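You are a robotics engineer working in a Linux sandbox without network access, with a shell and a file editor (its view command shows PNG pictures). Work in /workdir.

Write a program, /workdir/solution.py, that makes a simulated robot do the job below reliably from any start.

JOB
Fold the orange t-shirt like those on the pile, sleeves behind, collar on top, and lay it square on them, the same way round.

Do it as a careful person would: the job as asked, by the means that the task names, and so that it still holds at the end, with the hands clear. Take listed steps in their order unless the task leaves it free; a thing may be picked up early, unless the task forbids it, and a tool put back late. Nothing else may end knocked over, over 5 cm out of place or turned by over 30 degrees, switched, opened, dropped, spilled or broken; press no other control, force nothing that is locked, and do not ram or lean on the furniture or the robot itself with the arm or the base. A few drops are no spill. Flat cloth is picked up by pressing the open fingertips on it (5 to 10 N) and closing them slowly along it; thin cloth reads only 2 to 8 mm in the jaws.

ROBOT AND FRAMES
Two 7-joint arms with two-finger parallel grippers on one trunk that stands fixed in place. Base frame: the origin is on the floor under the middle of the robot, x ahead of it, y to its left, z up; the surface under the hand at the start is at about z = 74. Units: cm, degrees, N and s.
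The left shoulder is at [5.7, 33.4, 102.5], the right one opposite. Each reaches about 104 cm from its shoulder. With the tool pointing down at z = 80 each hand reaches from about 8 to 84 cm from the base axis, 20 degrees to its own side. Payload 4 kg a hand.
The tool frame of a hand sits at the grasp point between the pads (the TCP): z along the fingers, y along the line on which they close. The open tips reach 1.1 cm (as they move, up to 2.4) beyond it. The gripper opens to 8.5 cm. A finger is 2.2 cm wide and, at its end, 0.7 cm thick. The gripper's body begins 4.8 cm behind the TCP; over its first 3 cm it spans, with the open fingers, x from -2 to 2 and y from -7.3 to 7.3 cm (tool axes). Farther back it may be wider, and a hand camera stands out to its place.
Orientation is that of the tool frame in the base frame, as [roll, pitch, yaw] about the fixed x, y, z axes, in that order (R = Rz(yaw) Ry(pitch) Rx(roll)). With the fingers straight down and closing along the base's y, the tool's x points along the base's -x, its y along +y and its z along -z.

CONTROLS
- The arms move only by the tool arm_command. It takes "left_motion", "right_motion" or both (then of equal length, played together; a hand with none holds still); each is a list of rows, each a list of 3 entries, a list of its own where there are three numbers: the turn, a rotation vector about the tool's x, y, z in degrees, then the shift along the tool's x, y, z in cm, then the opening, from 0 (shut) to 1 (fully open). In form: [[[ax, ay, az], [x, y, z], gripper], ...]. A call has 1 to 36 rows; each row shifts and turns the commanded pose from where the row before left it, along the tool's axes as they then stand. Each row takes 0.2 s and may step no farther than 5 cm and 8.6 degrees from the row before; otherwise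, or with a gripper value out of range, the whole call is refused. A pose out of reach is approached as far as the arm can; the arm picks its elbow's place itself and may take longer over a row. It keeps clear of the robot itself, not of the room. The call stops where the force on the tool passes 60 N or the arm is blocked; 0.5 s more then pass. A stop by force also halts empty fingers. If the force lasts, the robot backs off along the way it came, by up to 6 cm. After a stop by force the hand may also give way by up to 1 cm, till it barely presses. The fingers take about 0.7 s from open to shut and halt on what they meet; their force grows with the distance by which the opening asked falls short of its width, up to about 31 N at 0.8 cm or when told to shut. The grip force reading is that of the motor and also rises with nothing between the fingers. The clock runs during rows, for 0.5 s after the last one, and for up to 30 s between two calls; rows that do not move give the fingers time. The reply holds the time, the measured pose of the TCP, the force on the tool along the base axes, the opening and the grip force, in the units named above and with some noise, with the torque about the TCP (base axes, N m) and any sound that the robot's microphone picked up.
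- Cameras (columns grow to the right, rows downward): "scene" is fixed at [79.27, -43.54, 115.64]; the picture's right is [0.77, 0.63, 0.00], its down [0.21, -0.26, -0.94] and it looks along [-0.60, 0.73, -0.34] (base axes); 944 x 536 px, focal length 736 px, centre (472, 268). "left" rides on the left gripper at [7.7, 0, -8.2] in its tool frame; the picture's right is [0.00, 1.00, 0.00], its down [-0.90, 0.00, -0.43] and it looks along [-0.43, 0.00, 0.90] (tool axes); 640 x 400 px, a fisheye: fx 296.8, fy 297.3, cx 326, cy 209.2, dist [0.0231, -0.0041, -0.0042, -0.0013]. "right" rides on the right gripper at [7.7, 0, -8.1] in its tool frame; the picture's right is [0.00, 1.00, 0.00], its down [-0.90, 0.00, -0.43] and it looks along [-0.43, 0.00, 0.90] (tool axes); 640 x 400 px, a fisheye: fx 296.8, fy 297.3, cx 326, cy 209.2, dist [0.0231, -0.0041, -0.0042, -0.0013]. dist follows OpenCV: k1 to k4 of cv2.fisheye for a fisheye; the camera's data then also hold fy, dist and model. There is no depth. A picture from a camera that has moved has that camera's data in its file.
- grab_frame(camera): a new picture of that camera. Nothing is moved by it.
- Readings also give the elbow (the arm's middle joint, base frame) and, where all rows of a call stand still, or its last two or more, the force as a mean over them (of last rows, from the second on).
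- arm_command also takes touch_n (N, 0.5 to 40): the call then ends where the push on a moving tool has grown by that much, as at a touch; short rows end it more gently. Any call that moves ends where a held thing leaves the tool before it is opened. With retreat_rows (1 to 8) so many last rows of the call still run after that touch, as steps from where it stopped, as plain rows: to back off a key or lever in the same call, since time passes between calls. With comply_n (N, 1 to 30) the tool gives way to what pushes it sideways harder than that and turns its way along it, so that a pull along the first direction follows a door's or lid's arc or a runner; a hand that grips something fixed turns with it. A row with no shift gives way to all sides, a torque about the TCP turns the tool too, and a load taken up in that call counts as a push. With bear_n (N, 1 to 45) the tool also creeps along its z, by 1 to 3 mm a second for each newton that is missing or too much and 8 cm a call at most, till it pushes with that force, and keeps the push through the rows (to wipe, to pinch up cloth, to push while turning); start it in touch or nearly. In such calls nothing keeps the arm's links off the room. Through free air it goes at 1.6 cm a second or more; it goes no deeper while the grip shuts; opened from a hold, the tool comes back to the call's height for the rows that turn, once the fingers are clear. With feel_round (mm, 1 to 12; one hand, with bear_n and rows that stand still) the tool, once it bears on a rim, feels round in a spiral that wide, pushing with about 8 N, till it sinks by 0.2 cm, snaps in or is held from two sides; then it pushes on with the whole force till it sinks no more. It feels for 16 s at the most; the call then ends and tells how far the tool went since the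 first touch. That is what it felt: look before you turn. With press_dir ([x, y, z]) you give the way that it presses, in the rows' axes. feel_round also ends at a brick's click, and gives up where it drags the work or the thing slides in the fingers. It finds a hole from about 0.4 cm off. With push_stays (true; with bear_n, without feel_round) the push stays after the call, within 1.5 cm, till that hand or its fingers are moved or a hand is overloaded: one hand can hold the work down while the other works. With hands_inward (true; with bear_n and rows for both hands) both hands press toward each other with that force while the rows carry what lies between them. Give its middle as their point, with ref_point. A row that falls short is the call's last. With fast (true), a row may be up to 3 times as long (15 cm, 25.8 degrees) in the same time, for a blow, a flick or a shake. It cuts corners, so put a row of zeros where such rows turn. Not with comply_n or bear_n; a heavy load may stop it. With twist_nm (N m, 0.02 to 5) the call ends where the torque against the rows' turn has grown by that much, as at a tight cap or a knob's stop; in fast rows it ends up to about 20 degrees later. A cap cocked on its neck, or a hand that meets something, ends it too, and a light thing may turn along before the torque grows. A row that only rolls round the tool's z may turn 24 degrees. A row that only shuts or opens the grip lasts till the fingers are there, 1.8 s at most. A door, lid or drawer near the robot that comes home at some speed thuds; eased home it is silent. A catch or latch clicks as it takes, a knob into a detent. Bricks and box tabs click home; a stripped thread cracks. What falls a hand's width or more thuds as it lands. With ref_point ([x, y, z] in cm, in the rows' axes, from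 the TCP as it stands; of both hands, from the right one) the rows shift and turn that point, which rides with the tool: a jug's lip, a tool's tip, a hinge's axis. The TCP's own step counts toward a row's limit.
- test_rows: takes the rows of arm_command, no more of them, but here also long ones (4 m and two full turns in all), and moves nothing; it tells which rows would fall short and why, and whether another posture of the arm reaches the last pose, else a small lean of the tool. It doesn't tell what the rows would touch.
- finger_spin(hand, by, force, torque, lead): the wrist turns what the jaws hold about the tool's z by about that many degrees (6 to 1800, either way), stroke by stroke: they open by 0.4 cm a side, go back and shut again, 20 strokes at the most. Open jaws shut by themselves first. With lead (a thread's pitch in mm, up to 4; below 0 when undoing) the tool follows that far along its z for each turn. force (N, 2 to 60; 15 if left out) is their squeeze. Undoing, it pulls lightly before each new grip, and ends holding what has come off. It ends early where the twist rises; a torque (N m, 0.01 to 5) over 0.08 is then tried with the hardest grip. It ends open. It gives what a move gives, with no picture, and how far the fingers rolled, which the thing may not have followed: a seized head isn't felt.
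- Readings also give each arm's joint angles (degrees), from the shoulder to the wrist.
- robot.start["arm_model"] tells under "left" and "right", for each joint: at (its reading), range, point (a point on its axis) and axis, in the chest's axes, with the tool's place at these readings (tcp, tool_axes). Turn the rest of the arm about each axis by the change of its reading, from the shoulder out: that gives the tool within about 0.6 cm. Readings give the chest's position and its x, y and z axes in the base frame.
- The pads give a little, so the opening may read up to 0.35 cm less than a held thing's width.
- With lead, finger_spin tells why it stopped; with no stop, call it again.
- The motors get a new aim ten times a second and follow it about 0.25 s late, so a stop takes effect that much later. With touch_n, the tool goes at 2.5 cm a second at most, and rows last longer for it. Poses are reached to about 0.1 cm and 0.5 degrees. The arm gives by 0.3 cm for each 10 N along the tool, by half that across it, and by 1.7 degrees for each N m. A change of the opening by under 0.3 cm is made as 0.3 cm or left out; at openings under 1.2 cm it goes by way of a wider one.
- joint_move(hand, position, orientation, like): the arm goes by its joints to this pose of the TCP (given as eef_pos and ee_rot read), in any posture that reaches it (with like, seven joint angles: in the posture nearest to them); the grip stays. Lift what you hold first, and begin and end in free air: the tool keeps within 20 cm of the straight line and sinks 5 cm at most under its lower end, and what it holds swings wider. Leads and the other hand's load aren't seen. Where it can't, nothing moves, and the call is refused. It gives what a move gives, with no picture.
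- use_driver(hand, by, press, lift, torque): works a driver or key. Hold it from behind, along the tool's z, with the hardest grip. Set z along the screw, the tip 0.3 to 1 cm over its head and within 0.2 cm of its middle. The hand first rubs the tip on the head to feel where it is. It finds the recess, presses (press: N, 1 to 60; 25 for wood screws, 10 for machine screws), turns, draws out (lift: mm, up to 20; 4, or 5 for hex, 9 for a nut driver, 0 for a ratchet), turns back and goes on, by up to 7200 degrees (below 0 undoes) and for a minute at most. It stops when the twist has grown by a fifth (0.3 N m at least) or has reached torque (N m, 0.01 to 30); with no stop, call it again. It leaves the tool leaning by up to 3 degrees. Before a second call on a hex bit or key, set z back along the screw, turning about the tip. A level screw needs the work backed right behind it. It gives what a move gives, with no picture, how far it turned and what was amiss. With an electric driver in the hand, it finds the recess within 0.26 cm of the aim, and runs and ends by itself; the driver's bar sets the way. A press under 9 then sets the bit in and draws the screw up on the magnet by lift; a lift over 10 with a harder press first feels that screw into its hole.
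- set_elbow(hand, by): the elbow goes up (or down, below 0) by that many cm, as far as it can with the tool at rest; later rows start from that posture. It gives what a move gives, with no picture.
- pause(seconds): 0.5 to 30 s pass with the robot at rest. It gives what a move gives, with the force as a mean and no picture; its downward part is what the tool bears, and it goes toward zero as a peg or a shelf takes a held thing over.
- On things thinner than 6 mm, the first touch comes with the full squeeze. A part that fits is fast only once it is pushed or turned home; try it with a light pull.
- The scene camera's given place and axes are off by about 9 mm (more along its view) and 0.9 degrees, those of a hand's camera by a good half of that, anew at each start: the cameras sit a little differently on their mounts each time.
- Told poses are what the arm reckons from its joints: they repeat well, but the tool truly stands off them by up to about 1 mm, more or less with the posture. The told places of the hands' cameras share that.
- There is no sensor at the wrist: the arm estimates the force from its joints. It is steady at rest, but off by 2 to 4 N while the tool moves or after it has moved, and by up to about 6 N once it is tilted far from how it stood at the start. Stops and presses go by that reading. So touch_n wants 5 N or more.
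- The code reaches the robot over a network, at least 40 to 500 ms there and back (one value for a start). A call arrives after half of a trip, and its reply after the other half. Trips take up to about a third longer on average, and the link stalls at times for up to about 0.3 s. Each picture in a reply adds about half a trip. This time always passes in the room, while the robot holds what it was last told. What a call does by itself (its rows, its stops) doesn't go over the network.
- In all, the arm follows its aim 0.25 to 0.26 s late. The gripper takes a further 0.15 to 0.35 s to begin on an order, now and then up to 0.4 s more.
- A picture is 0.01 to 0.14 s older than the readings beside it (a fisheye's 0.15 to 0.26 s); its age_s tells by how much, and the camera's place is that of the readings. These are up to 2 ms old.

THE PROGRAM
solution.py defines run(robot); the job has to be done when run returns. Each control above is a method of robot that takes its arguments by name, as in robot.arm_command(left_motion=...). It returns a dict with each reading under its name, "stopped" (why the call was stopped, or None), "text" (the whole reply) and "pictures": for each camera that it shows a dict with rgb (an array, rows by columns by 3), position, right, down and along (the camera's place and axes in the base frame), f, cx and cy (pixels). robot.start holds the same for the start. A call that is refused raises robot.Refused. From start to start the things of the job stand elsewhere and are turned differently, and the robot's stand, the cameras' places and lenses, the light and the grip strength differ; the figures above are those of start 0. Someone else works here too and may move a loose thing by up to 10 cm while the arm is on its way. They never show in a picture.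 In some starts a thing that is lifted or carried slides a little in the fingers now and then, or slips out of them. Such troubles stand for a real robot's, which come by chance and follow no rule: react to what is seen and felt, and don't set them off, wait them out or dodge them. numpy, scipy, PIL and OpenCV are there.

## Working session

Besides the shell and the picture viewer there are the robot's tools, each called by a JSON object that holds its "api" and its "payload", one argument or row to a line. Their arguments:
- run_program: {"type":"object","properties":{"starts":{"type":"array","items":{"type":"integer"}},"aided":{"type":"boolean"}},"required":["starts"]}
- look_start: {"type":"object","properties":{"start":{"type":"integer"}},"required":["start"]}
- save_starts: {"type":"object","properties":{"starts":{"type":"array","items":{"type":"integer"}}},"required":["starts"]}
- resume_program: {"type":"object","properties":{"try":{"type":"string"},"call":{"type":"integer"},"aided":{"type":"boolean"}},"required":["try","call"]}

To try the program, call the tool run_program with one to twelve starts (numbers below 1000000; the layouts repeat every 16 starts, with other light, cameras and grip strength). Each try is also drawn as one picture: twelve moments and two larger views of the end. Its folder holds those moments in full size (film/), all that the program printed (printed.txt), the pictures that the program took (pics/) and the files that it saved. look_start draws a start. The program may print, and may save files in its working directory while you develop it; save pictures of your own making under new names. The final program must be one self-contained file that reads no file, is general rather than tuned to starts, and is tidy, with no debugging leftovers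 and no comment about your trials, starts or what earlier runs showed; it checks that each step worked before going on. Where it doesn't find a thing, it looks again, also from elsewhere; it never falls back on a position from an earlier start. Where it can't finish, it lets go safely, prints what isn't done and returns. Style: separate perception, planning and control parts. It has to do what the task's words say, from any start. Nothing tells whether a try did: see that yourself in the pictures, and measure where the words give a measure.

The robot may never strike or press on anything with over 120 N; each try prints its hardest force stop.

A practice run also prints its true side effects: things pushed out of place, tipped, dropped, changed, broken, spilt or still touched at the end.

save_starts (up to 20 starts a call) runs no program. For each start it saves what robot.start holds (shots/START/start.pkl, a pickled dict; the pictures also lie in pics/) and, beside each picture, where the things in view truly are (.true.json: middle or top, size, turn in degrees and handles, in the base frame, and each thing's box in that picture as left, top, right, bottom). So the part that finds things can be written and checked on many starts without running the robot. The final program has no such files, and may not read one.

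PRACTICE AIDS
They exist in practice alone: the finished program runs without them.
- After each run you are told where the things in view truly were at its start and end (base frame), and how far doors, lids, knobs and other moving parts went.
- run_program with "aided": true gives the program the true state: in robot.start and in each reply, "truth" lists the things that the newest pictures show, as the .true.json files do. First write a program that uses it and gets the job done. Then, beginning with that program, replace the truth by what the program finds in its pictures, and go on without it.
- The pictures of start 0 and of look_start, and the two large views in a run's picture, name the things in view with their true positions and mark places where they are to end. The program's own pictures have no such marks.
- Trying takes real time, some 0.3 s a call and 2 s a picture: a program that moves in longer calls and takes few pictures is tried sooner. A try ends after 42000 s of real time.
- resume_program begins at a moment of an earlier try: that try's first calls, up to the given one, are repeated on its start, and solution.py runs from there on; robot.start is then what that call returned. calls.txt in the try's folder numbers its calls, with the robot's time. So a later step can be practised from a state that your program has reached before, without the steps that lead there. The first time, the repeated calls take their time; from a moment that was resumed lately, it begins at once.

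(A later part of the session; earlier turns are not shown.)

{"api": "run_program", "payload": {
  "starts": [0,1,2,3,4,5,6,7,8,9,10,11],
  "aided": true
}}

```text
start 0: the program crashed; ended at 72 s after 25 calls; force stops 0; side effects: none; picture: runs/010_start0/film.png
truly, at the start (base frame, cm): orange t-shirt middle [39.6, 1.7, 74.9], its own corners (two of the hem, then the upper outer ends) [[42.4, 3.5, 74.8], [49.3, 11.9, 75.5], [49.6, -20.0, 74.1], [49.1, 9.2, 74.8]], the middle of its top edge [51.7, 5.7, 74.2], 46% lying open; o letter block middle [45.8, -33.0, 77.1], turned -109.0 degrees; w letter block middle [38.0, -33.0, 77.1], turned -88.0 degrees; h letter block middle [53.6, -33.0, 77.1], turned -99.0 degrees; r letter block middle [45.8, -40.5, 77.1], turned 83.0 degrees; p letter block middle [38.0, -40.5, 77.1], turned -75.0 degrees; e letter block middle [53.6, -40.5, 77.1], turned -95.0 degrees; folded orange t-shirt middle [70.8, -4.6, 77.1], turned -79.0 degrees; folded orange t-shirt middle [71.8, -3.4, 75.0], turned -81.0 degrees
truly, at the end (base frame, cm): orange t-shirt middle [47.1, -0.3, 74.7], its own corners (two of the hem, then the upper outer ends) [[45.6, 21.5, 76.0], [51.2, 22.4, 75.6], [42.1, -11.6, 74.8], [51.8, -11.0, 75.6]], the middle of its top edge [46.2, -20.2, 74.2], 52% lying open; h letter block middle [53.6, -33.0, 77.1], turned -99.0 degrees; o letter block middle [45.8, -33.0, 77.1], turned -109.0 degrees; folded orange t-shirt middle [70.8, -4.6, 77.1], turned -79.0 degrees; e letter block middle [53.6, -40.5, 77.1], turned -95.0 degrees; w letter block middle [38.0, -33.0, 77.1], turned -88.0 degrees; r letter block middle [45.8, -40.5, 77.1], turned 83.0 degrees; folded orange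 t-shirt middle [71.8, -3.4, 75.0], turned -81.0 degrees; p letter block middle [38.0, -40.5, 77.1], turned -75.0 degrees; e letter block middle [53.6, -48.0, 77.1], turned -83.0 degrees; r letter block middle [45.8, -48.0, 77.1], turned -82.0 degrees; stepped sign base middle [64.0, -48.0, 78.1], turned -90.0 degrees; e letter block middle [38.0, -48.0, 77.1], turned 95.0 degrees; t letter block middle [53.6, -55.5, 77.1], turned -92.0 degrees
Traceback (most recent call last):
  File "solution.py", line 285, in travel
    self.reading = self.robot.joint_move(
                   ~~~~~~~~~~~~~~~~~~~~~^
  File "solution.py", line 313, in g
    try: r=f(**k)
           ~^^^^^
Refused: it found no way there; nothing moved

The above exception was the direct cause of the following exception:

Traceback (most recent call last):
  File "solution.py", line 412, in run
    pinch(T,w1+[top]+w3+w4,'shoulders',dict(left=(0,),right=(0,)))
    ~~~~~^^^^^^^^^^^^^^^^^^^^^^^^^^^^^^^^^^^^^^^^^^^^^^^^^^^^^^^^^
  File "solution.py", line 353, in pinch
    b.travel({h:[hover[h],T[h]]+[w[h] for w in rest] for h in T},flips)
    ~~~~~~~~^^^^^^^^^^^^^^^^^^^^^^^^^^^^^^^^^^^^^^^^^^^^^^^^^^^^^^^^^^^
  File "solution.py", line 291, in travel
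    raise Trouble(f"the {hand} hand finds no way to its work") from refusal
<run_path>.Trouble: the left hand finds no way to its work

start 1: the program crashed; ended at 73 s after 25 calls; force stops 0; side effects: none; picture: runs/010_start1/film.png
truly, at the start (base frame, cm): orange t-shirt middle [39.8, -3.9, 74.9], its own corners (two of the hem, then the upper outer ends) [[42.8, -2.6, 74.8], [51.2, 4.5, 75.5], [45.8, -27.0, 74.1], [50.5, 1.9, 74.8]], the middle of its top edge [52.5, -2.0, 74.2], 46% lying open; o letter block middle [45.8, -38.0, 77.1], turned -109.0 degrees; h letter block middle [53.6, -38.0, 77.1], turned -99.0 degrees; w letter block middle [38.0, -38.0, 77.1], turned -88.0 degrees; r letter block middle [45.8, -45.5, 77.1], turned 83.0 degrees; e letter block middle [53.6, -45.5, 77.1], turned -95.0 degrees; p letter block middle [38.0, -45.5, 77.1], turned -75.0 degrees; r letter block middle [45.8, -53.0, 77.1], turned -82.0 degrees; e letter block middle [53.6, -53.0, 77.1], turned -83.0 degrees; e letter block middle [38.0, -53.0, 77.1], turned 95.0 degrees; folded orange t-shirt middle [72.0, -5.2, 77.1], turned -106.0 degrees; stepped sign base middle [64.0, -53.0, 78.1], turned -90.0 degrees; folded orange t-shirt middle [73.0, -5.2, 75.0], turned -109.0 degrees; t letter block middle [53.6, -60.5, 77.1], turned -92.0 degrees
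truly, at the end (base frame, cm): orange t-shirt middle [45.0, 2.6, 75.0], its own corners (two of the hem, then the upper outer ends) [[41.7, 21.2, 76.2], [41.0, 25.7, 75.6], [40.2, -8.3, 74.9], [52.3, -11.7, 76.2]], the middle of its top edge [46.8, -16.2, 74.2], 38% lying open; folded orange t-shirt middle [72.0, -5.2, 77.1], turned -106.0 degrees; folded orange t-shirt middle [73.0, -5.2, 75.0], turned -109.0 degrees; h letter block middle [53.6, -38.0, 77.1], turned -99.0 degrees; o letter block middle [45.8, -38.0, 77.1], turned -109.0 degrees; w letter block middle [38.0, -38.0, 77.1], turned -88.0 degrees; e letter block middle [53.6, -45.5, 77.1], turned -95.0 degrees; r letter block middle [45.8, -45.5, 77.1], turned 83.0 degrees; p letter block middle [38.0, -45.5, 77.1], turned -75.0 degrees; e letter block middle [53.6, -53.0, 77.1], turned -83.0 degrees
Traceback (most recent call last):
  File "solution.py", line 285, in travel
    self.reading = self.robot.joint_move(
                   ~~~~~~~~~~~~~~~~~~~~~^
  File "solution.py", line 313, in g
    try: r=f(**k)
           ~^^^^^
Refused: it found no way there; nothing moved

The above exception was the direct cause of the following exception:

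Traceback (most recent call last):
  File "solution.py", line 412, in run
    pinch(T,w1+[top]+w3+w4,'shoulders',dict(left=(0,),right=(0,)))
    ~~~~~^^^^^^^^^^^^^^^^^^^^^^^^^^^^^^^^^^^^^^^^^^^^^^^^^^^^^^^^^
  File "solution.py", line 353, in pinch
    b.travel({h:[hover[h],T[h]]+[w[h] for w in rest] for h in T},flips)
    ~~~~~~~~^^^^^^^^^^^^^^^^^^^^^^^^^^^^^^^^^^^^^^^^^^^^^^^^^^^^^^^^^^^
  File "solution.py", line 291, in travel
    raise Trouble(f"the {hand} hand finds no way to its work") from refusal
<run_path>.Trouble: the left hand finds no way to its work

start 2: the program ran to its end; ended at 113 s after 42 calls; force stops 0; side effects: pressed on softbox key with the arm or base; picture: runs/010_start2/film.png
truly, at the start (base frame, cm): orange t-shirt middle [38.0, -4.5, 74.9], its own corners (two of the hem, then the upper outer ends) [[40.8, -2.9, 74.8], [48.5, 4.9, 75.6], [46.0, -27.0, 74.1], [48.1, 2.2, 74.8]], the middle of its top edge [50.4, -1.4, 74.2], 46% lying open; h letter block middle [53.6, -38.0, 77.1], turned -99.0 degrees; o letter block middle [45.8, -38.0, 77.1], turned -109.0 degrees; w letter block middle [38.0, -38.0, 77.1], turned -88.0 degrees; e letter block middle [53.6, -45.5, 77.1], turned -95.0 degrees; r letter block middle [45.8, -45.5, 77.1], turned 83.0 degrees; folded orange t-shirt middle [71.8, -11.9, 77.1], turned -71.0 degrees; p letter block middle [38.0, -45.5, 77.1], turned -75.0 degrees; folded orange t-shirt middle [72.6, -11.0, 75.0], turned -73.0 degrees; r letter block middle [45.8, -53.0, 77.1], turned -82.0 degrees; e letter block middle [53.6, -53.0, 77.1], turned -83.0 degrees; e letter block middle [38.0, -53.0, 77.1], turned 96.0 degrees; yellow bar towel middle [70.6, 50.1, 74.4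], its own corners [[65.9, 68.7, 74.1], [73.0, 55.1, 74.3], [72.6, 42.0, 74.3], [65.7, 62.0, 74.2]], 44% lying open
truly, at the end (base frame, cm): orange t-shirt middle [71.7, -8.9, 79.7], its own corners (two of the hem, then the upper outer ends) [[72.8, -1.9, 78.1], [65.8, -1.6, 74.2], [81.4, -16.9, 78.3], [67.2, -3.5, 82.9]], the middle of its top edge [78.8, -9.9, 79.4], 25% lying open; folded orange t-shirt middle [71.8, -11.9, 77.1], turned -71.0 degrees; folded orange t-shirt middle [72.6, -11.0, 75.0], turned -73.0 degrees; h letter block middle [53.6, -38.0, 77.1], turned -99.0 degrees; o letter block middle [45.8, -38.0, 77.1], turned -109.0 degrees

start 3: the program crashed; ended at 67 s after 25 calls; force stops 0; side effects: none; picture: runs/010_start3/film.png
truly, at the start (base frame, cm): orange t-shirt middle [42.1, 5.6, 74.9], its own corners (two of the hem, then the upper outer ends) [[44.9, 7.2, 74.8], [52.7, 14.9, 75.6], [50.1, -16.9, 74.1], [52.2, 12.3, 74.8]], the middle of its top edge [54.5, 8.6, 74.2], 46% lying open; yellow bar towel middle [70.6, 50.0, 74.4], its own corners [[65.9, 68.7, 74.1], [73.0, 55.0, 74.3], [72.6, 41.9, 74.3], [65.7, 62.0, 74.2]], 44% lying open; o letter block middle [45.8, -38.0, 77.1], turned -109.0 degrees; w letter block middle [38.0, -38.0, 77.1], turned -88.0 degrees; h letter block middle [53.6, -38.0, 77.1], turned -99.0 degrees; p letter block middle [38.0, -45.5, 77.1], turned -75.0 degrees; r letter block middle [45.8, -45.5, 77.1], turned 83.0 degrees; e letter block middle [53.6, -45.5, 77.1], turned -95.0 degrees; folded orange t-shirt middle [71.8, -7.1, 77.1], turned -65.0 degrees
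truly, at the end (base frame, cm): orange t-shirt middle [47.0, -0.5, 74.7], its own corners (two of the hem, then the upper outer ends) [[45.2, 21.5, 75.5], [51.2, 22.3, 75.3], [42.2, -11.7, 74.6], [51.4, -11.3, 76.1]], the middle of its top edge [46.3, -20.3, 74.2], 53% lying open; h letter block middle [53.6, -38.0, 77.1], turned -99.0 degrees; folded orange t-shirt middle [71.8, -7.1, 77.1], turned -65.0 degrees; o letter block middle [45.8, -38.0, 77.1], turned -109.0 degrees; folded orange t-shirt middle [72.5, -6.5, 75.0], turned -67.0 degrees; w letter block middle [38.0, -38.0, 77.1], turned -88.0 degrees; e letter block middle [53.6, -45.5, 77.1], turned -95.0 degrees; r letter block middle [45.8, -45.5, 77.1], turned 83.0 degrees; p letter block middle [38.0, -45.5, 77.1], turned -75.0 degrees; e letter block middle [53.6, -53.0, 77.1], turned -83.0 degrees; r letter block middle [45.8, -53.0, 77.1], turned -82.0 degrees; stepped sign base middle [64.0, -53.0, 78.1], turned -90.0 degrees; e letter block middle [38.0, -53.0, 77.1], turned 95.0 degrees
Traceback (most recent call last):
  File "solution.py", line 285, in travel
    self.reading = self.robot.joint_move(
                   ~~~~~~~~~~~~~~~~~~~~~^
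  File "solution.py", line 313, in g
    try: r=f(**k)
           ~^^^^^
Refused: it found no way there; nothing moved

The above exception was the direct cause of the following exception:

Traceback (most recent call last):
  File "solution.py", line 412, in run
    pinch(T,w1+[top]+w3+w4,'shoulders',dict(left=(0,),right=(0,)))
    ~~~~~^^^^^^^^^^^^^^^^^^^^^^^^^^^^^^^^^^^^^^^^^^^^^^^^^^^^^^^^^
  File "solution.py", line 353, in pinch
    b.travel({h:[hover[h],T[h]]+[w[h] for w in rest] for h in T},flips)
    ~~~~~~~~^^^^^^^^^^^^^^^^^^^^^^^^^^^^^^^^^^^^^^^^^^^^^^^^^^^^^^^^^^^
  File "solution.py", line 291, in travel
    raise Trouble(f"the {hand} hand finds no way to its work") from refusal
<run_path>.Trouble: the left hand finds no way to its work

start 4: the program ran to its end; ended at 115 s after 42 calls; force stops 0; side effects: none; picture: runs/010_start4/film.png
truly, at the start (base frame, cm): orange t-shirt middle [39.0, -11.9, 74.9], its own corners (two of the hem, then the upper outer ends) [[41.7, -10.1, 74.8], [48.9, -1.9, 75.5], [48.4, -33.8, 74.1], [48.6, -4.6, 74.8]], the middle of its top edge [51.1, -8.1, 74.2], 46% lying open; o letter block middle [45.8, -48.0, 77.1], turned -109.0 degrees; h letter block middle [53.6, -48.0, 77.1], turned -99.0 degrees; w letter block middle [38.0, -48.0, 77.1], turned -88.0 degrees; folded orange t-shirt middle [74.1, -11.5, 77.1], turned -95.0 degrees; folded orange t-shirt middle [75.1, -11.6, 75.0], turned -98.0 degrees; r letter block middle [45.8, -55.5, 77.1], turned 83.0 degrees; e letter block middle [53.6, -55.5, 77.1], turned -95.0 degrees; p letter block middle [38.0, -55.5, 77.1], turned -75.0 degrees; yellow bar towel middle [70.6, 40.1, 74.4], its own corners [[65.9, 58.7, 74.1],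 [73.0, 45.1, 74.3], [72.6, 32.0, 74.3], [65.7, 52.0, 74.2]], 44% lying open; r letter block middle [45.8, -63.0, 77.1], turned -82.0 degrees
truly, at the end (base frame, cm): orange t-shirt middle [77.2, -11.8, 79.2], its own corners (two of the hem, then the upper outer ends) [[87.5, -12.8, 76.7], [87.8, -17.2, 75.3], [77.7, -7.8, 80.3], [76.8, -1.4, 76.6]], the middle of its top edge [86.6, -12.0, 78.8], 25% lying open; folded orange t-shirt middle [74.1, -11.5, 77.1], turned -95.0 degrees; folded orange t-shirt middle [75.1, -11.6, 75.0], turned -98.0 degrees

start 5: the program ran to its end; ended at 107 s after 42 calls; force stops 0; side effects: pressed on softbox key with the arm or base; picture: runs/010_start5/film.png
truly, at the start (base frame, cm): orange t-shirt middle [33.8, 8.5, 74.9], its own corners (two of the hem, then the upper outer ends) [[36.5, 10.2, 74.9], [43.7, 18.5, 75.5], [43.2, -13.4, 74.1], [43.4, 15.8, 74.8]], the middle of its top edge [46.0, 12.3, 74.2], 46% lying open; folded orange t-shirt middle [71.0, -0.3, 77.1], turned -68.0 degrees; h letter block middle [48.6, -28.0, 77.1], turned -99.0 degrees; folded orange t-shirt middle [71.8, 0.5, 75.0], turned -71.0 degrees; o letter block middle [40.8, -28.0, 77.1], turned -109.0 degrees; e letter block middle [48.6, -35.5, 77.1], turned -95.0 degrees; w letter block middle [33.0, -28.0, 77.1], turned -88.0 degrees; r letter block middle [40.8, -35.5, 77.1], turned 83.0 degrees; yellow bar towel middle [65.6, 60.0, 74.4], its own corners [[60.9, 78.7, 74.1], [68.0, 65.0, 74.3], [67.6, 51.9, 74.3], [60.7, 72.0, 74.2]], 44% lying open; p letter block middle [33.0, -35.5, 77.1], turned -75.0 degrees; e letter block middle [48.6, -43.0, 77.1], turned -83.0 degrees; stepped sign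 base middle [59.0, -43.0, 78.1], turned -90.0 degrees; r letter block middle [40.8, -43.0, 77.1], turned -82.0 degrees
truly, at the end (base frame, cm): orange t-shirt middle [64.8, 1.9, 77.8], its own corners (two of the hem, then the upper outer ends) [[54.5, 12.7, 74.5], [56.7, 4.4, 74.7], [77.7, -1.8, 78.3], [62.5, 5.1, 80.1]], the middle of its top edge [78.1, 1.4, 79.9], 40% lying open; folded orange t-shirt middle [71.0, -0.3, 77.1], turned -68.0 degrees; folded orange t-shirt middle [71.8, 0.5, 75.0], turned -71.0 degrees; h letter block middle [48.6, -28.0, 77.1], turned -99.0 degrees; o letter block middle [40.8, -28.0, 77.1], turned -109.0 degrees

start 6: the program ran to its end; ended at 116 s after 42 calls; force stops 0; side effects: none; picture: runs/010_start6/film.png
truly, at the start (base frame, cm): orange t-shirt middle [35.7, -12.6, 74.9], its own corners (two of the hem, then the upper outer ends) [[38.5, -10.8, 74.8], [45.6, -2.5, 75.5], [45.4, -34.4, 74.1], [45.3, -5.2, 74.8]], the middle of its top edge [47.8, -8.7, 74.2], 46% lying open; h letter block middle [48.6, -48.0, 77.1], turned -99.0 degrees; o letter block middle [40.8, -48.0, 77.1], turned -109.0 degrees; e letter block middle [48.6, -55.5, 77.1], turned -95.0 degrees; r letter block middle [40.8, -55.5, 77.1], turned 83.0 degrees; w letter block middle [33.0, -48.0, 77.1], turned -88.0 degrees; p letter block middle [33.0, -55.5, 77.1], turned -75.0 degrees; e letter block middle [48.6, -63.0, 77.1], turned -83.0 degrees; r letter block middle [40.8, -63.0, 77.1], turned -82.0 degrees; stepped sign base middle [59.0, -63.0, 78.1], turned -90.0 degrees; e letter block middle [33.0, -63.0, 77.1], turned 96.0 degrees; t letter block middle [48.6, -70.5, 77.1], turned -92.0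 degrees; folded orange t-shirt middle [68.3, -21.0, 77.1], turned -74.0 degrees; folded orange t-shirt middle [69.2, -19.8, 75.0], turned -76.0 degrees; leaflet middle [80.9, -63.0, 87.3], turned -90.0 degrees
truly, at the end (base frame, cm): orange t-shirt middle [70.7, -18.9, 79.7], its own corners (two of the hem, then the upper outer ends) [[75.7, -7.9, 74.2], [77.1, -15.7, 79.1], [70.1, -16.6, 82.1], [69.2, -18.3, 80.6]], the middle of its top edge [79.6, -17.1, 79.8], 25% lying open; folded orange t-shirt middle [68.3, -21.0, 77.1], turned -74.0 degrees; folded orange t-shirt middle [69.2, -19.8, 75.0], turned -76.0 degrees; h letter block middle [48.6, -48.0, 77.1], turned -99.0 degrees; o letter block middle [40.8, -48.0, 77.1], turned -109.0 degrees

start 7: the program ran to its end; ended at 124 s after 42 calls; force stops 0; side effects: none; picture: runs/010_start7/film.png
truly, at the start (base frame, cm): orange t-shirt middle [36.0, -6.8, 74.9], its own corners (two of the hem, then the upper outer ends) [[39.0, -5.4, 74.8], [47.0, 2.0, 75.5], [43.0, -29.7, 74.1], [46.4, -0.6, 74.8]], the middle of its top edge [48.5, -4.4, 74.2], 46% lying open; h letter block middle [48.6, -43.0, 77.1], turned -99.0 degrees; o letter block middle [40.8, -43.0, 77.1], turned -109.0 degrees; w letter block middle [33.0, -43.0, 77.1], turned -88.0 degrees; e letter block middle [48.6, -50.5, 77.1], turned -95.0 degrees; r letter block middle [40.8, -50.5, 77.1], turned 83.0 degrees; folded orange t-shirt middle [68.6, -14.3, 77.1], turned -93.0 degrees; p letter block middle [33.0, -50.5, 77.1], turned -75.0 degrees; folded orange t-shirt middle [69.6, -14.3, 75.0], turned -96.0 degrees; e letter block middle [48.6, -58.0, 77.1], turned -83.0 degrees; r letter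 block middle [40.8, -58.0, 77.1], turned -82.0 degrees; stepped sign base middle [59.0, -58.0, 78.1], turned -90.0 degrees; e letter block middle [33.0, -58.0, 77.1], turned 96.0 degrees; yellow bar towel middle [65.6, 45.1, 74.4], its own corners [[60.9, 63.7, 74.1], [68.0, 50.1, 74.3], [67.6, 37.0, 74.3], [60.7, 57.0, 74.2]], 44% lying open
truly, at the end (base frame, cm): orange t-shirt middle [71.5, -14.7, 79.2], its own corners (two of the hem, then the upper outer ends) [[83.3, -12.8, 75.0], [83.3, -19.9, 75.9], [71.6, -10.4, 80.3], [66.9, -5.9, 79.2]], the middle of its top edge [80.2, -15.3, 78.9], 26% lying open; folded orange t-shirt middle [68.6, -14.3, 77.1], turned -93.0 degrees; folded orange t-shirt middle [69.6, -14.3, 75.0], turned -96.0 degrees; h letter block middle [48.6, -43.0, 77.1], turned -99.0 degrees; o letter block middle [40.8, -43.0, 77.1], turned -109.0 degrees

start 8: the program ran to its end; ended at 105 s after 42 calls; force stops 0; side effects: pressed on softbox key with the arm or base; picture: runs/010_start8/film.png
truly, at the start (base frame, cm): orange t-shirt middle [34.2, 5.9, 74.9], its own corners (two of the hem, then the upper outer ends) [[37.1, 7.5, 74.8], [44.7, 15.3, 75.5], [42.4, -16.5, 74.1], [44.3, 12.7, 74.8]], the middle of its top edge [46.6, 9.0, 74.2], 46% lying open; h letter block middle [48.6, -38.0, 77.1], turned -99.0 degrees; o letter block middle [40.8, -38.0, 77.1], turned -109.0 degrees; e letter block middle [48.6, -45.5, 77.1], turned -95.0 degrees; w letter block middle [33.0, -38.0, 77.1], turned -88.0 degrees; r letter block middle [40.8, -45.5, 77.1], turned 83.0 degrees; folded orange t-shirt middle [68.3, -3.5, 77.1], turned -87.0 degrees; p letter block middle [33.0, -45.5, 77.1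], turned -75.0 degrees; folded orange t-shirt middle [69.4, -2.9, 75.0], turned -89.0 degrees; e letter block middle [48.6, -53.0, 77.1], turned -83.0 degrees; r letter block middle [40.8, -53.0, 77.1], turned -82.0 degrees; stepped sign base middle [59.0, -53.0, 78.1], turned -90.0 degrees; yellow bar towel middle [65.6, 50.1, 74.4], its own corners [[60.9, 68.7, 74.1], [68.0, 55.1, 74.3], [67.6, 42.0, 74.3], [60.7, 62.0, 74.2]], 44% lying open; e letter block middle [33.0, -53.0, 77.1], turned 96.0 degrees
truly, at the end (base frame, cm): orange t-shirt middle [69.7, -3.1, 80.1], its own corners (two of the hem, then the upper outer ends) [[69.2, -3.0, 78.8], [70.0, -3.3, 78.9], [69.8, -2.0, 82.1], [71.7, 3.4, 80.2]], the middle of its top edge [78.2, -2.1, 78.3], 22% lying open; folded orange t-shirt middle [68.3, -3.5, 77.1], turned -87.0 degrees; folded orange t-shirt middle [69.4, -2.9, 75.0], turned -89.0 degrees

start 9: the program ran to its end; ended at 112 s after 43 calls; force stops 0; side effects: pressed on softbox key with the arm or base; picture: runs/010_start9/film.png
truly, at the start (base frame, cm): orange t-shirt middle [34.5, 4.4, 74.9], its own corners (two of the hem, then the upper outer ends) [[37.2, 6.2, 74.8], [44.1, 14.7, 75.5], [44.7, -17.3, 74.1], [43.9, 12.0, 74.8]], the middle of its top edge [46.6, 8.5, 74.2], 46% lying open; o letter block middle [40.8, -38.0, 77.1], turned -109.0 degrees; h letter block middle [48.6, -38.0, 77.1], turned -99.0 degrees; w letter block middle [33.0, -38.0, 77.1], turned -88.0 degrees; folded orange t-shirt middle [67.2, -12.7, 77.1], turned -71.0 degrees; folded orange t-shirt middle [68.1, -11.7, 75.0], turned -74.0 degrees; r letter block middle [40.8, -45.5, 77.1], turned 83.0 degrees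; e letter block middle [48.6, -45.5, 77.1], turned -95.0 degrees; p letter block middle [33.0, -45.5, 77.1], turned -75.0 degrees
truly, at the end (base frame, cm): orange t-shirt middle [62.5, -11.6, 78.5], its own corners (two of the hem, then the upper outer ends) [[51.2, -4.3, 74.6], [50.7, -5.0, 74.6], [69.1, -13.2, 78.7], [68.1, -13.6, 79.9]], the middle of its top edge [78.6, -9.3, 78.0], 33% lying open; folded orange t-shirt middle [67.2, -12.7, 77.1], turned -71.0 degrees; folded orange t-shirt middle [68.1, -11.7, 75.0], turned -74.0 degrees; h letter block middle [48.6, -38.0, 77.1], turned -99.0 degrees; o letter block middle [40.8, -38.0, 77.1], turned -109.0 degrees; w letter block middle [33.0, -38.0, 77.1], turned -88.0 degrees

start 10: the program crashed; ended at 85 s after 25 calls; force stops 0; side effects: none; picture: runs/010_start10/film.png
truly, at the start (base frame, cm): orange t-shirt middle [38.0, 7.5, 74.9], its own corners (two of the hem, then the upper outer ends) [[40.8, 9.1, 74.8], [48.2, 17.2, 75.5], [46.8, -14.7, 74.1], [47.9, 14.5, 74.8]], the middle of its top edge [50.3, 10.9, 74.2], 46% lying open; h letter block middle [53.6, -28.0, 77.1], turned -99.0 degrees; o letter block middle [45.8, -28.0, 77.1], turned -109.0 degrees; w letter block middle [38.0, -28.0, 77.1], turned -88.0 degrees; e letter block middle [53.6, -35.5, 77.1], turned -95.0 degrees; folded orange t-shirt middle [74.1, 6.1, 77.1], turned -104.0 degrees; r letter block middle [45.8, -35.5, 77.1], turned 83.0 degrees; folded orange t-shirt middle [75.1, 6.1, 75.0], turned -106.0 degrees; p letter block middle [38.0, -35.5, 77.1], turned -75.0 degrees; yellow bar towel middle [70.6, 60.0, 74.4], its own corners [[65.9, 78.7, 74.1], [73.0, 65.0, 74.3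], [72.6, 51.9, 74.3], [65.7, 72.0, 74.2]], 44% lying open; e letter block middle [53.6, -43.0, 77.1], turned -83.0 degrees; r letter block middle [45.8, -43.0, 77.1], turned -82.0 degrees; stepped sign base middle [64.0, -43.0, 78.1], turned -90.0 degrees; e letter block middle [38.0, -43.0, 77.1], turned 95.0 degrees
truly, at the end (base frame, cm): orange t-shirt middle [45.4, 6.3, 74.9], its own corners (two of the hem, then the upper outer ends) [[42.8, 26.0, 75.3], [43.1, 29.9, 75.5], [42.2, -4.9, 74.8], [52.8, -6.5, 76.1]], the middle of its top edge [47.9, -12.6, 74.2], 44% lying open; h letter block middle [53.6, -28.0, 77.1], turned -99.0 degrees; o letter block middle [45.8, -28.0, 77.1], turned -109.0 degrees; e letter block middle [53.6, -35.5, 77.1], turned -95.0 degrees; folded orange t-shirt middle [74.1, 6.1, 77.1], turned -104.0 degrees; w letter block middle [38.0, -28.0, 77.1], turned -88.0 degrees; r letter block middle [45.8, -35.5, 77.1], turned 83.0 degrees; folded orange t-shirt middle [75.1, 6.1, 75.0], turned -106.0 degrees; p letter block middle [38.0, -35.5, 77.1], turned -75.0 degrees; e letter block middle [53.6, -43.0, 77.1], turned -83.0 degrees; stepped sign base middle [64.0, -43.0, 78.1], turned -90.0 degrees; r letter block middle [45.8, -43.0, 77.1], turned -82.0 degrees; e letter block middle [38.0, -43.0, 77.1], turned 95.0 degrees
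Traceback (most recent call last):
  File "solution.py", line 285, in travel
    self.reading = self.robot.joint_move(
                   ~~~~~~~~~~~~~~~~~~~~~^
  File "solution.py", line 313, in g
    try: r=f(**k)
           ~^^^^^
Refused: it found no way there; nothing moved

The above exception was the direct cause of the following exception:

Traceback (most recent call last):
  File "solution.py", line 412, in run
    pinch(T,w1+[top]+w3+w4,'shoulders',dict(left=(0,),right=(0,)))
    ~~~~~^^^^^^^^^^^^^^^^^^^^^^^^^^^^^^^^^^^^^^^^^^^^^^^^^^^^^^^^^
  File "solution.py", line 353, in pinch
    b.travel({h:[hover[h],T[h]]+[w[h] for w in rest] for h in T},flips)
    ~~~~~~~~^^^^^^^^^^^^^^^^^^^^^^^^^^^^^^^^^^^^^^^^^^^^^^^^^^^^^^^^^^^
  File "solution.py", line 291, in travel
    raise Trouble(f"the {hand} hand finds no way to its work") from refusal
<run_path>.Trouble: the left hand finds no way to its work

start 11: the program crashed; ended at 63 s after 25 calls; force stops 0; side effects: none; picture: runs/010_start11/film.png
truly, at the start (base frame, cm): orange t-shirt middle [43.4, -9.7, 74.9], its own corners (two of the hem, then the upper outer ends) [[46.3, -8.2, 74.8], [54.1, -0.6, 75.5], [51.0, -32.4, 74.1], [53.6, -3.3, 74.8]], the middle of its top edge [55.8, -7.0, 74.2], 46% lying open; w letter block middle [43.0, -48.0, 77.1], turned -88.0 degrees; o letter block middle [50.8, -48.0, 77.1], turned -109.0 degrees; h letter block middle [58.6, -48.0, 77.1], turned -99.0 degrees; p letter block middle [43.0, -55.5, 77.1], turned -75.0 degrees; folded orange t-shirt middle [76.0, -12.4, 77.1], turned -81.0 degrees; r letter block middle [50.8, -55.5, 77.1], turned 83.0 degrees; folded orange t-shirt middle [77.1, -11.3, 75.0], turned -83.0 degrees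; e letter block middle [58.6, -55.5, 77.1], turned -95.0 degrees
truly, at the end (base frame, cm): orange t-shirt middle [51.1, 0.2, 74.7], its own corners (two of the hem, then the upper outer ends) [[48.1, 22.7, 75.2], [55.0, 22.7, 75.6], [47.0, -11.6, 74.5], [55.3, -10.5, 75.7]], the middle of its top edge [49.9, -19.3, 74.2], 54% lying open; folded orange t-shirt middle [76.0, -12.4, 77.1], turned -81.0 degrees; folded orange t-shirt middle [77.1, -11.3, 75.0], turned -83.0 degrees; h letter block middle [58.6, -48.0, 77.1], turned -99.0 degrees; o letter block middle [50.8, -48.0, 77.1], turned -109.0 degrees; w letter block middle [43.0, -48.0, 77.1], turned -88.0 degrees; e letter block middle [58.6, -55.5, 77.1], turned -95.0 degrees; r letter block middle [50.8, -55.5, 77.1], turned 83.0 degrees
Traceback (most recent call last):
  File "solution.py", line 285, in travel
    self.reading = self.robot.joint_move(
                   ~~~~~~~~~~~~~~~~~~~~~^
  File "solution.py", line 313, in g
    try: r=f(**k)
           ~^^^^^
Refused: it found no way there; nothing moved

The above exception was the direct cause of the following exception:

Traceback (most recent call last):
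  File "solution.py", line 412, in run
    pinch(T,w1+[top]+w3+w4,'shoulders',dict(left=(0,),right=(0,)))
    ~~~~~^^^^^^^^^^^^^^^^^^^^^^^^^^^^^^^^^^^^^^^^^^^^^^^^^^^^^^^^^
  File "solution.py", line 353, in pinch
    b.travel({h:[hover[h],T[h]]+[w[h] for w in rest] for h in T},flips)
    ~~~~~~~~^^^^^^^^^^^^^^^^^^^^^^^^^^^^^^^^^^^^^^^^^^^^^^^^^^^^^^^^^^^
  File "solution.py", line 291, in travel
    raise Trouble(f"the {hand} hand finds no way to its work") from refusal
<run_path>.Trouble: the left hand finds no way to its work
```

```bash
cd /workdir; for s in 2 5 8 9 4 1; do echo == $s; cut -c1-260 runs/010_start$s/log.txt; done; cut -c1-250 runs/010_start8/moves.txt
```

```text
== 2
V 2 9 4
shut heap 19.9 [(0.25, 0.5), (0.2, 4.7)] {'left': 0, 'right': 0}
hang call 7 TRUTH [[18.5, 19.5, 87.3], [17.1, 19.3, 118.2], [19.4, -15.3, 124.4], [16.7, -6.9, 77.4]] neck [22.4, -17.7, 99.3] top 126.0 real 119
a call 12 TRUTH [[32.1, 22.0, 74.2], [51.2, 22.4, 75.6], [43.5, -12.0, 74.6], [22.6, -10.0, 74.1]] neck [47.1, -19.3, 74.2] top 77.0 real 216
shut near 57.0 [(0.25, 4.6), (0.25, 2.3)] {'left': 0, 'right': 180}
b call 21 TRUTH [[43.1, 22.5, 75.7], [50.3, 22.6, 75.6], [42.2, -11.9, 74.8], [51.1, -9.9, 75.4]] neck [45.9, -19.3, 74.2] top 77.3 real 351
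pile [ 71.8 -11.9] 19.0
REFUSED joint_move it found no way there; nothing moved
shut shoulders 84.5 [(0.33, 6.6), (0.35, 7.0)] {'left': 0, 'right': 0}
up call 28 TRUTH [[49.2, -0.2, 79.8], [51.9, 2.2, 79.9], [46.0, -0.4, 112.7], [41.2, 4.2, 107.9]] neck [47.9, -2.5, 119.0] top 120.2 real 440
NOTE 29 arm_command 92.6 stopped in row 9 (right hand): the arm was blocked (forearm on something outside); the commanded pose is now the measured one ['the right forearm leant on something, up to 402 N', 'hardest press of base, trunk or arm so far: 318 N', 's
above call 31 TRUTH [[65.6, -5.5, 81.5], [63.6, -3.2, 74.9], [66.2, -8.3, 107.5], [67.9, 6.0, 109.5]] neck [62.1, -2.1, 117.2] top 121.8 real 524
NOTE 32 arm_command 99.7 stopped in row 4 (right hand): the arm was blocked; the commanded pose is now the measured one ['the right forearm leant on something, up to 288 N', 'hardest press of base, trunk or arm so far: 318 N', 'stops so far: 2', 'stopped in ro
half call 34 TRUTH [[73.0, -3.3, 78.6], [66.0, -2.1, 74.2], [69.4, -13.1, 104.7], [74.3, 6.5, 107.0]] neck [68.2, -3.5, 114.3] top 119.1 real 563
NOTE 35 arm_command 105.5 None ['hardest press of base, trunk or arm so far: 318 N', 'stops so far: 2']
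NOTE 37 arm_command 108.1 None ['hardest press of base, trunk or arm so far: 318 N', 'stops so far: 2']
NOTE 38 arm_command 110.9 None ['hardest press of base, trunk or arm so far: 318 N', 'stops so far: 2']
end call 41 TRUTH [[72.8, -1.9, 78.1], [65.8, -1.6, 74.2], [81.4, -16.9, 78.3], [67.2, -3.5, 82.9]] neck [78.8, -9.9, 79.4] top 84.9 real 664
== 5
V 5 12 4
shut heap 27.4 [(0.25, -0.4), (0.25, 4.5)] {'left': 0, 'right': 0}
hang call 7 TRUTH [[15.5, 25.7, 88.0], [12.0, 24.3, 117.9], [14.4, -10.0, 124.4], [17.8, -3.2, 76.4]] neck [17.5, -15.4, 99.6] top 125.9 real 110
a call 12 TRUTH [[26.7, 27.1, 74.2], [46.3, 27.3, 75.6], [38.7, -6.6, 75.0], [17.7, -6.1, 74.1]] neck [42.1, -14.9, 74.2] top 76.5 real 218
NOTE 16 arm_command 59.1 None ["right hand out of reach, approached as far as the arm can: row 2 (row 2: the arm would meet the robot's body; short by 0.4 cm and 0.0 degrees)"]
shut near 59.1 [(3.47, 4.0), (3.39, 0.3)] {'left': 0, 'right': 180}
b call 21 TRUTH [[38.1, 27.0, 75.1], [46.6, 27.4, 75.6], [38.7, -6.6, 75.0], [18.7, -3.1, 74.2]] neck [42.0, -14.9, 74.2] top 76.8 real 288
pile [71.  -0.3] 22.0
REFUSED joint_move it found no way there; nothing moved
shut shoulders 85.8 [(0.25, -0.2), (0.39, 3.4)] {'left': 0, 'right': 0}
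up call 28 TRUTH [[41.7, 7.9, 79.2], [48.7, 5.2, 80.0], [42.5, 6.5, 113.0], [31.0, 2.1, 106.1]] neck [43.9, 2.0, 119.5] top 120.7 real 388
NOTE 29 arm_command 91.8 stopped in row 4 (right hand): the arm was blocked (forearm on something outside); the commanded pose is now the measured one ['the right forearm leant on something, up to 358 N', 'hardest press of base, trunk or arm so far: 305 N', 's
above call 31 TRUTH [[45.3, 11.8, 78.4], [49.5, 5.3, 79.6], [52.2, 9.1, 111.0], [41.0, 1.5, 105.5]] neck [47.2, 3.7, 115.2] top 120.5 real 417
NOTE 32 arm_command 94.8 stopped in row 5 (right hand): the arm was blocked (forearm on something outside); the commanded pose is now the measured one ['the right forearm leant on something, up to 124 N', 'hardest press of base, trunk or arm so far: 305 N', 's
half call 34 TRUTH [[53.8, 12.9, 77.8], [57.1, 5.9, 78.6], [60.2, 7.2, 110.0], [51.2, 3.3, 104.6]] neck [53.5, 4.4, 114.5] top 119.5 real 445
NOTE 35 arm_command 100.9 None ['the right forearm leant on something, up to 44 N', 'hardest press of base, trunk or arm so far: 305 N', 'stops so far: 2']
NOTE 37 arm_command 103.0 None ['hardest press of base, trunk or arm so far: 305 N', 'stops so far: 2']
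NOTE 38 arm_command 106.1 None ['hardest press of base, trunk or arm so far: 305 N', 'stops so far: 2']
end call 41 TRUTH [[54.5, 12.7, 74.5], [56.7, 4.4, 74.7], [77.7, -1.8, 78.3], [62.5, 5.1, 80.1]] neck [78.1, 1.4, 79.9] top 82.0 real 528
== 8
V 8 9 4
shut heap 22.7 [(0.24, 0.7), (0.19, 4.1)] {'left': 0, 'right': 0}
hang call 7 TRUTH [[10.3, 19.8, 87.4], [12.0, 19.4, 118.2], [14.3, -15.3, 124.4], [10.7, -9.1, 76.4]] neck [14.6, -20.6, 99.6] top 125.8 real 172
a call 12 TRUTH [[26.8, 22.1, 74.2], [46.0, 22.4, 75.6], [38.6, -11.8, 74.7], [17.6, -11.2, 74.1]] neck [42.2, -19.7, 74.2] top 76.6 real 281
shut near 54.9 [(0.19, 4.9), (0.12, 0.1)] {'left': 0, 'right': 180}
b call 21 TRUTH [[38.6, 22.1, 75.0], [45.2, 22.8, 75.6], [38.2, -11.7, 74.5], [44.4, -10.5, 76.2]] neck [42.0, -19.5, 74.2] top 77.7 real 369
pile [68.3 -3.5] 3.0
REFUSED joint_move it found no way there; nothing moved
shut shoulders 81.7 [(0.24, 7.2), (0.36, 5.2)] {'left': 0, 'right': 0}
up call 28 TRUTH [[44.5, 0.1, 79.6], [46.8, 0.5, 79.8], [41.1, -1.1, 112.6], [46.9, 1.6, 111.9]] neck [43.8, -2.6, 119.6] top 120.4 real 459
NOTE 29 arm_command 88.0 stopped in row 5 (right hand): the arm was blocked (forearm on something outside); the commanded pose is now the measured one ['the right forearm leant on something, up to 301 N', 'hardest press of base, trunk or arm so far: 269 N', 's
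above call 31 TRUTH [[53.7, 0.3, 79.3], [53.9, 0.1, 79.1], [50.7, -2.0, 108.8], [52.3, 7.3, 111.0]] neck [50.0, -3.4, 118.3] top 120.3 real 489
NOTE 32 arm_command 95.0 None ['the right forearm leant on something, up to 198 N', 'hardest press of base, trunk or arm so far: 269 N', 'stops so far: 1']
half call 34 TRUTH [[69.2, -2.8, 79.1], [69.9, -3.4, 79.1], [55.4, -3.9, 86.1], [57.8, 5.6, 85.8]] neck [51.6, -4.5, 93.9] top 94.8 real 548
NOTE 35 arm_command 98.5 None ['hardest press of base, trunk or arm so far: 269 N', 'stops so far: 1']
NOTE 37 arm_command 100.7 None ['hardest press of base, trunk or arm so far: 269 N', 'stops so far: 1']
NOTE 38 arm_command 103.9 None ['hardest press of base, trunk or arm so far: 269 N', 'stops so far: 1']
end call 41 TRUTH [[69.2, -3.0, 78.8], [70.0, -3.3, 78.9], [69.8, -2.0, 82.1], [71.7, 3.4, 80.2]] neck [78.2, -2.1, 78.3] top 83.1 real 623
== 9
V 9 12 10
shut heap 19.4 [(0.25, 0.3), (0.22, 4.8)] {'left': 0, 'right': 0}
hang call 7 TRUTH [[6.9, 13.1, 90.0], [9.8, 14.4, 120.8], [15.9, -20.3, 123.9], [16.7, -9.7, 76.4]] neck [15.5, -23.8, 98.5] top 125.4 real 152
a call 12 TRUTH [[26.8, 21.0, 75.3], [46.4, 22.7, 75.3], [38.7, -11.6, 74.8], [18.0, -11.5, 74.1]] neck [42.7, -19.9, 74.2] top 76.9 real 287
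shut near 56.1 [(0.25, 4.9), (0.22, 1.6)] {'left': 0, 'right': 180}
b call 21 TRUTH [[39.3, 21.8, 75.9], [45.8, 22.5, 75.3], [37.1, -11.6, 74.6], [46.6, -11.1, 75.7]] neck [40.9, -20.0, 74.2] top 76.9 real 391
pile [ 67.2 -12.7] 19.0
REFUSED joint_move it found no way there; nothing moved
REFUSED joint_move it found no way there; nothing moved
shut shoulders 87.3 [(0.43, 4.6), (0.36, 6.8)] {'left': 0, 'right': 0}
up call 28 TRUTH [[43.6, 1.1, 80.1], [50.1, 1.0, 79.9], [40.4, -1.5, 112.0], [47.0, 0.2, 109.6]] neck [42.7, -3.1, 118.6] top 120.7 real 484
NOTE 29 arm_command 95.6 stopped in row 6 (right hand): the arm was blocked (forearm on something outside); the commanded pose is now the measured one ['the right forearm leant on something, up to 492 N', 'hardest press of base, trunk or arm so far: 464 N', 's
above call 31 TRUTH [[50.6, -0.2, 83.3], [49.0, -0.1, 81.7], [42.9, -0.5, 109.7], [52.8, -5.8, 111.0]] neck [43.3, -1.8, 120.0] top 124.1 real 527
NOTE 32 arm_command 98.5 stopped in row 2 (right hand): the arm was blocked (hand on the other arm); the commanded pose is now the measured one ['the right forearm leant on something, up to 81 N', 'hardest press of base, trunk or arm so far: 464 N', 'stops so 
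half call 34 TRUTH [[50.3, -0.2, 83.2], [49.3, 1.1, 81.4], [43.4, 1.4, 109.5], [53.3, -6.4, 110.9]] neck [44.0, -1.0, 119.8] top 124.0 real 556
NOTE 35 arm_command 104.7 None ['hardest press of base, trunk or arm so far: 464 N', 'stops so far: 2']
NOTE 37 arm_command 107.2 None ['hardest press of base, trunk or arm so far: 464 N', 'stops so far: 2']
NOTE 38 arm_command 110.5 None ['hardest press of base, trunk or arm so far: 464 N', 'stops so far: 2']
end call 41 TRUTH [[51.2, -4.3, 74.6], [50.7, -5.0, 74.6], [69.1, -13.2, 78.7], [68.1, -13.6, 79.9]] neck [78.6, -9.3, 78.0] top 81.6 real 653
== 4
V 4 9 16
shut heap 18.1 [(0.24, 0.0), (0.24, 4.2)] {'left': 0, 'right': 0}
hang call 7 TRUTH [[10.9, 7.6, 92.2], [13.7, 8.8, 122.8], [23.2, -25.3, 122.8], [20.1, -10.3, 76.3]] neck [23.7, -25.8, 96.8] top 124.3 real 120
a call 12 TRUTH [[35.6, 18.9, 75.0], [51.4, 22.5, 75.6], [43.4, -11.6, 74.8], [23.3, -12.0, 74.2]] neck [48.2, -20.2, 74.2] top 77.8 real 226
shut near 54.7 [(0.28, 8.0), (0.24, 2.2)] {'left': 0, 'right': 180}
b call 21 TRUTH [[43.9, 21.6, 76.4], [47.9, 24.3, 75.6], [40.7, -9.5, 74.5], [51.6, -11.1, 75.7]] neck [45.5, -18.3, 74.2] top 77.4 real 355
pile [ 74.1 -11.5] -5.0
REFUSED joint_move it found no way there; nothing moved
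shut shoulders 86.0 [(0.6, 3.8), (0.36, 3.8)] {'left': 0, 'right': 0}
up call 28 TRUTH [[50.0, 1.9, 81.1], [54.4, 3.1, 79.5], [43.5, 0.4, 111.8], [38.7, 6.0, 107.7]] neck [46.9, -1.3, 118.8] top 121.0 real 472
above call 31 TRUTH [[87.5, -13.4, 81.8], [88.0, -16.0, 80.4], [84.9, -8.3, 112.7], [87.9, -1.4, 108.8]] neck [83.1, -11.9, 117.9] top 120.6 real 531
half call 34 TRUTH [[87.7, -12.7, 76.9], [87.8, -17.1, 75.3], [60.3, -6.3, 88.1], [63.8, 0.3, 84.5]] neck [56.1, -9.5, 93.7] top 96.4 real 589
end call 41 TRUTH [[87.5, -12.8, 76.7], [87.8, -17.2, 75.3], [77.7, -7.8, 80.3], [76.8, -1.4, 76.6]] neck [86.6, -12.0, 78.8] top 82.1 real 678
== 1
V 1 12 16
shut heap 18.9 [(0.24, -0.1), (0.2, 4.9)] {'left': 0, 'right': 0}
hang call 7 TRUTH [[17.4, 10.4, 92.5], [13.5, 8.5, 122.8], [23.2, -25.5, 122.9], [17.5, -12.4, 76.4]] neck [24.0, -26.3, 97.4] top 124.1 real 96
a call 12 TRUTH [[39.7, 18.3, 74.2], [50.9, 22.4, 75.7], [43.2, -11.4, 74.9], [23.3, -12.8, 74.3]] neck [48.5, -20.5, 74.2] top 77.3 real 210
shut near 56.8 [(0.8, 8.1), (0.2, 2.4)] {'left': 0, 'right': 180}
b call 21 TRUTH [[41.7, 21.2, 76.2], [41.0, 25.7, 75.6], [40.2, -8.3, 74.9], [52.3, -11.7, 76.2]] neck [46.8, -16.2, 74.2] top 78.2 real 393
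pile [72.  -5.2] -16.0
REFUSED joint_move it found no way there; nothing moved
REFUSED joint_move it found no way there; nothing moved
REFUSED joint_move it found no way there; nothing moved
1 joint_move 4.4 l:[42.87, 13.05, 99.51] F[0.0, 0.5, 1.8] w8.52 q[21, 18, -10, 94, 4, 68, 79] r:[49.54, -22.28, 103.47] F[0.2, 0.5, -0.4] w8.52 q[-23, 32, -62, 83, 28, 82, 141]
2 joint_move 13.7 l:[42.9, 13.05, 99.5] F[-0.6, 1.1, 0.4] w8.52 q[21, 18, -10, 94, 4, 68, 79] r:[40.73, -16.39, 98.5] F[-0.1, 0.4, -1.7] w8.52 q[35, 14, 12, 102, -3, 64, -24]
3 arm_command 16.1 l:[42.86, 12.97, 81.48] F[0.5, 1.4, 0.2] w3.41 q[22, 34, -9, 110, 8, 37, 75] r:[40.7, -16.42, 80.51] F[0.2, -0.5, 0.2] w3.41 q[33, 32, 10, 117, -10, 32, -18]
4 arm_command 22.7 l:[42.85, 13.01, 77.48] F[-0.5, 0.9, 0.7] w0.24 q[23, 39, -8, 111, 10, 31, 73] r:[40.77, -16.32, 76.66] F[1.3, 0.9, 4.1] w0.19 q[31, 37, 8, 118, -12, 25, -17]
5 arm_command 23.9 l:[42.85, 13.0, 84.53] F[-1.3, 1.3, -1.0] w0.24 q[22, 30, -9, 108, 7, 42, 76] r:[40.69, -16.38, 81.53] F[0.6, -0.7, -0.6] w0.19 q[33, 30, 10, 117, -10, 34, -19]
6 arm_command 27.3 l:[11.92, 17.15, 120.5] F[-0.4, 1.1, 0.6] w0.24 q[23, -26, -18, 94, -12, 104, 43] r:[13.89, -14.54, 127.18] F[1.7, -0.9, -1.1] w0.19 q[39, -24, -9, 84, -10, 103, -137]
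8 arm_command 34.4 l:[47.31, 20.01, 77.73] F[-0.1, 0.4, 0.6] w0.24 q[12, 39, -8, 108, 9, 32, 64] r:[39.73, -10.12, 77.73] F[0.2, 0.0, -0.4] w0.19 q[34, 37, 1, 114, -1, 30, -123]
9 arm_command 36.4 l:[44.77, 20.05, 85.71] F[-0.4, 1.1, -0.6] w3.43 q[11, 28, -10, 110, 7, 43, 64] r:[37.26, -10.21, 85.73] F[0.5, 0.3, -0.9] w3.41 q[36, 26, 0, 114, 0, 41, -126]
10 arm_command 38.4 l:[42.17, 13.01, 112.48] F[0.4, 1.1, -1.3] w8.52 q[18, 14, -15, 76, 4, 90, 58] r:[42.18, -16.99, 112.38] F[0.9, 0.4, -1.1] w8.52 q[27, 11, 4, 80, -1, 89, -113]
13 joint_move 41.7 l:[27.42, 19.88, 98.56] F[1.7, 1.5, -0.8] w8.52 q[8, 0, -26, 119, 2, 65, 56] r:[42.18, -16.94, 112.36] F[1.0, 1.0, -1.4] w8.52 q[27, 11, 4, 80, -1, 89, -113]
14 joint_move 49.7 l:[27.5, 19.93, 98.54] F[0.3, 1.8, -0.1] w8.52 q[8, 0, -25, 119, 2, 65, 56] r:[18.16, -10.33, 98.55] F[0.5, 0.2, -0.8] w8.52 q[38, -1, -24, 119, 0, 63, 27]
15 arm_command 52.5 l:[27.43, 19.89, 80.54] F[0.2, 0.6, 0.9] w3.43 q[20, 25, -18, 137, 22, 25, 34] r:[18.04, -10.37, 80.52] F[1.5, -0.1, -1.6] w3.41 q[49, 24, -17, 138, 20, 22, 6]
16 arm_command 54.9 l:[27.51, 19.89, 76.68] F[0.9, 0.6, 4.9] w0.19 q[26, 32, -10, 139, 29, 14, 28] r:[18.12, -10.31, 76.8] F[0.3, -0.7, 0.1] w0.12 q[55, 31, -10, 139, 25, 13, 2]
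17 arm_command 59.2 l:[37.68, 20.6, 77.98] F[0.0, 0.9, 0.2] w0.19 q[8, 34, -19, 126, 26, 24, 44] r:[44.93, -10.68, 78.2] F[1.2, -1.1, -0.2] w0.12 q[18, 41, -17, 105, 19, 37, 42]
18 arm_command 61.0 l:[40.15, 20.55, 86.02] F[-0.9, 1.4, -2.0] w3.41 q[-1, 26, -28, 117, 18, 41, 52] r:[47.37, -10.75, 86.28] F[1.2, 0.5, -1.4] w3.43 q[14, 35, -21, 97, 16, 51, 47]
19 arm_command 63.3 l:[42.13, 13.06, 112.46] F[0.6, 0.9, -0.2] w8.52 q[5, 16, -34, 76, 9, 91, 53] r:[42.16, -13.05, 112.7] F[0.3, 0.7, -1.2] w8.52 q[10, 15, -26, 75, 7, 91, 54]
22 joint_move 68.7 l:[42.16, 13.07, 112.41] F[0.5, 1.1, -0.1] w8.52 q[5, 17, -34, 76, 9, 91, 53] r:[49.61, -18.01, 98.52] F[0.3, 0.3, -0.7] w8.52 q[12, 27, -10, 83, 2, 75, -22]
23 joint_move 75.7 l:[34.43, -17.84, 98.56] F[-2.0, 0.3, 0.4] w8.52 q[58, 39, -10, 62, 11, 77, -67] r:[49.61, -18.0, 98.52] F[-0.3, 0.4, -1.1] w8.52 q[12, 27, -10, 83, 2, 75, -22]
24 arm_command 78.3 l:[34.43, -17.76, 80.57] F[0.6, 1.1, -1.9] w4.25 q[59, 49, -7, 78, 13, 52, -70] r:[49.6, -17.98, 80.54] F[0.5, 0.4, -0.7] w4.27 q[13, 41, -8, 96, 4, 48, -22]
25 arm_command 81.7 l:[34.51, -17.89, 76.89] F[0.3, 1.4, 7.2] w0.24 q[60, 52, -6, 79, 13, 47, -71] r:[49.65, -17.87, 76.81] F[-0.2, -0.1, 5.2] w0.36 q[13, 45, -7, 98, 5, 42, -22]
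26 arm_command 86.0 l:[36.67, 0.51, 121.38] F[0.6, 0.2, 1.1] w0.24 q[45, 16, -10, 57, 11, 102, -37] r:[51.25, -4.25, 121.34] F[1.2, 0.7, -0.8] w0.31 q[20, 28, -9, 42, -10, 102, -46]
29 arm_command 88.0 l:[47.32, 2.23, 121.27] F[1.6, 9.5, -0.7] w0.24 q[38, 20, -10, 55, 16, 93, -13] r:[56.49, -4.73, 121.38] F[19.7, 11.8, 3.0] w0.31 q[20, 28, -5, 42, -10, 95, -58]
32 arm_command 95.0 l:[52.22, 3.82, 96.12] F[-0.9, -1.8, -0.6] w0.24 q[23, 28, -19, 90, 20, 50, 37] r:[51.23, -13.18, 95.64] F[1.1, 1.2, -1.6] w0.31 q[33, 21, 11, 101, -3, 45, -108]
35 arm_command 98.5 l:[74.38, 5.23, 82.86] F[-0.7, 0.7, 2.7] w0.24 q[17, 60, -16, 52, 21, 54, 53] r:[74.4, -10.86, 82.69] F[1.4, -0.6, 0.8] w0.31 q[21, 56, 9, 59, -11, 50, -98]
37 arm_command 100.7 l:[76.8, 5.41, 90.75] F[-0.9, -0.1, -0.1] w4.25 q[18, 61, -17, 36, 19, 69, 58] r:[76.84, -10.72, 90.57] F[0.9, -0.7, -1.1] w4.25 q[20, 56, 10, 44, -11, 65, -100]
38 arm_command 103.9 l:[45.73, 16.59, 112.25] F[0.6, 0.8, 2.3] w8.52 q[8, 4, -22, 92, 12, 68, 57] r:[53.44, -3.51, 108.12] F[1.5, -0.7, -1.1] w8.52 q[53, 20, 19, 81, 9, 60, -130]
```

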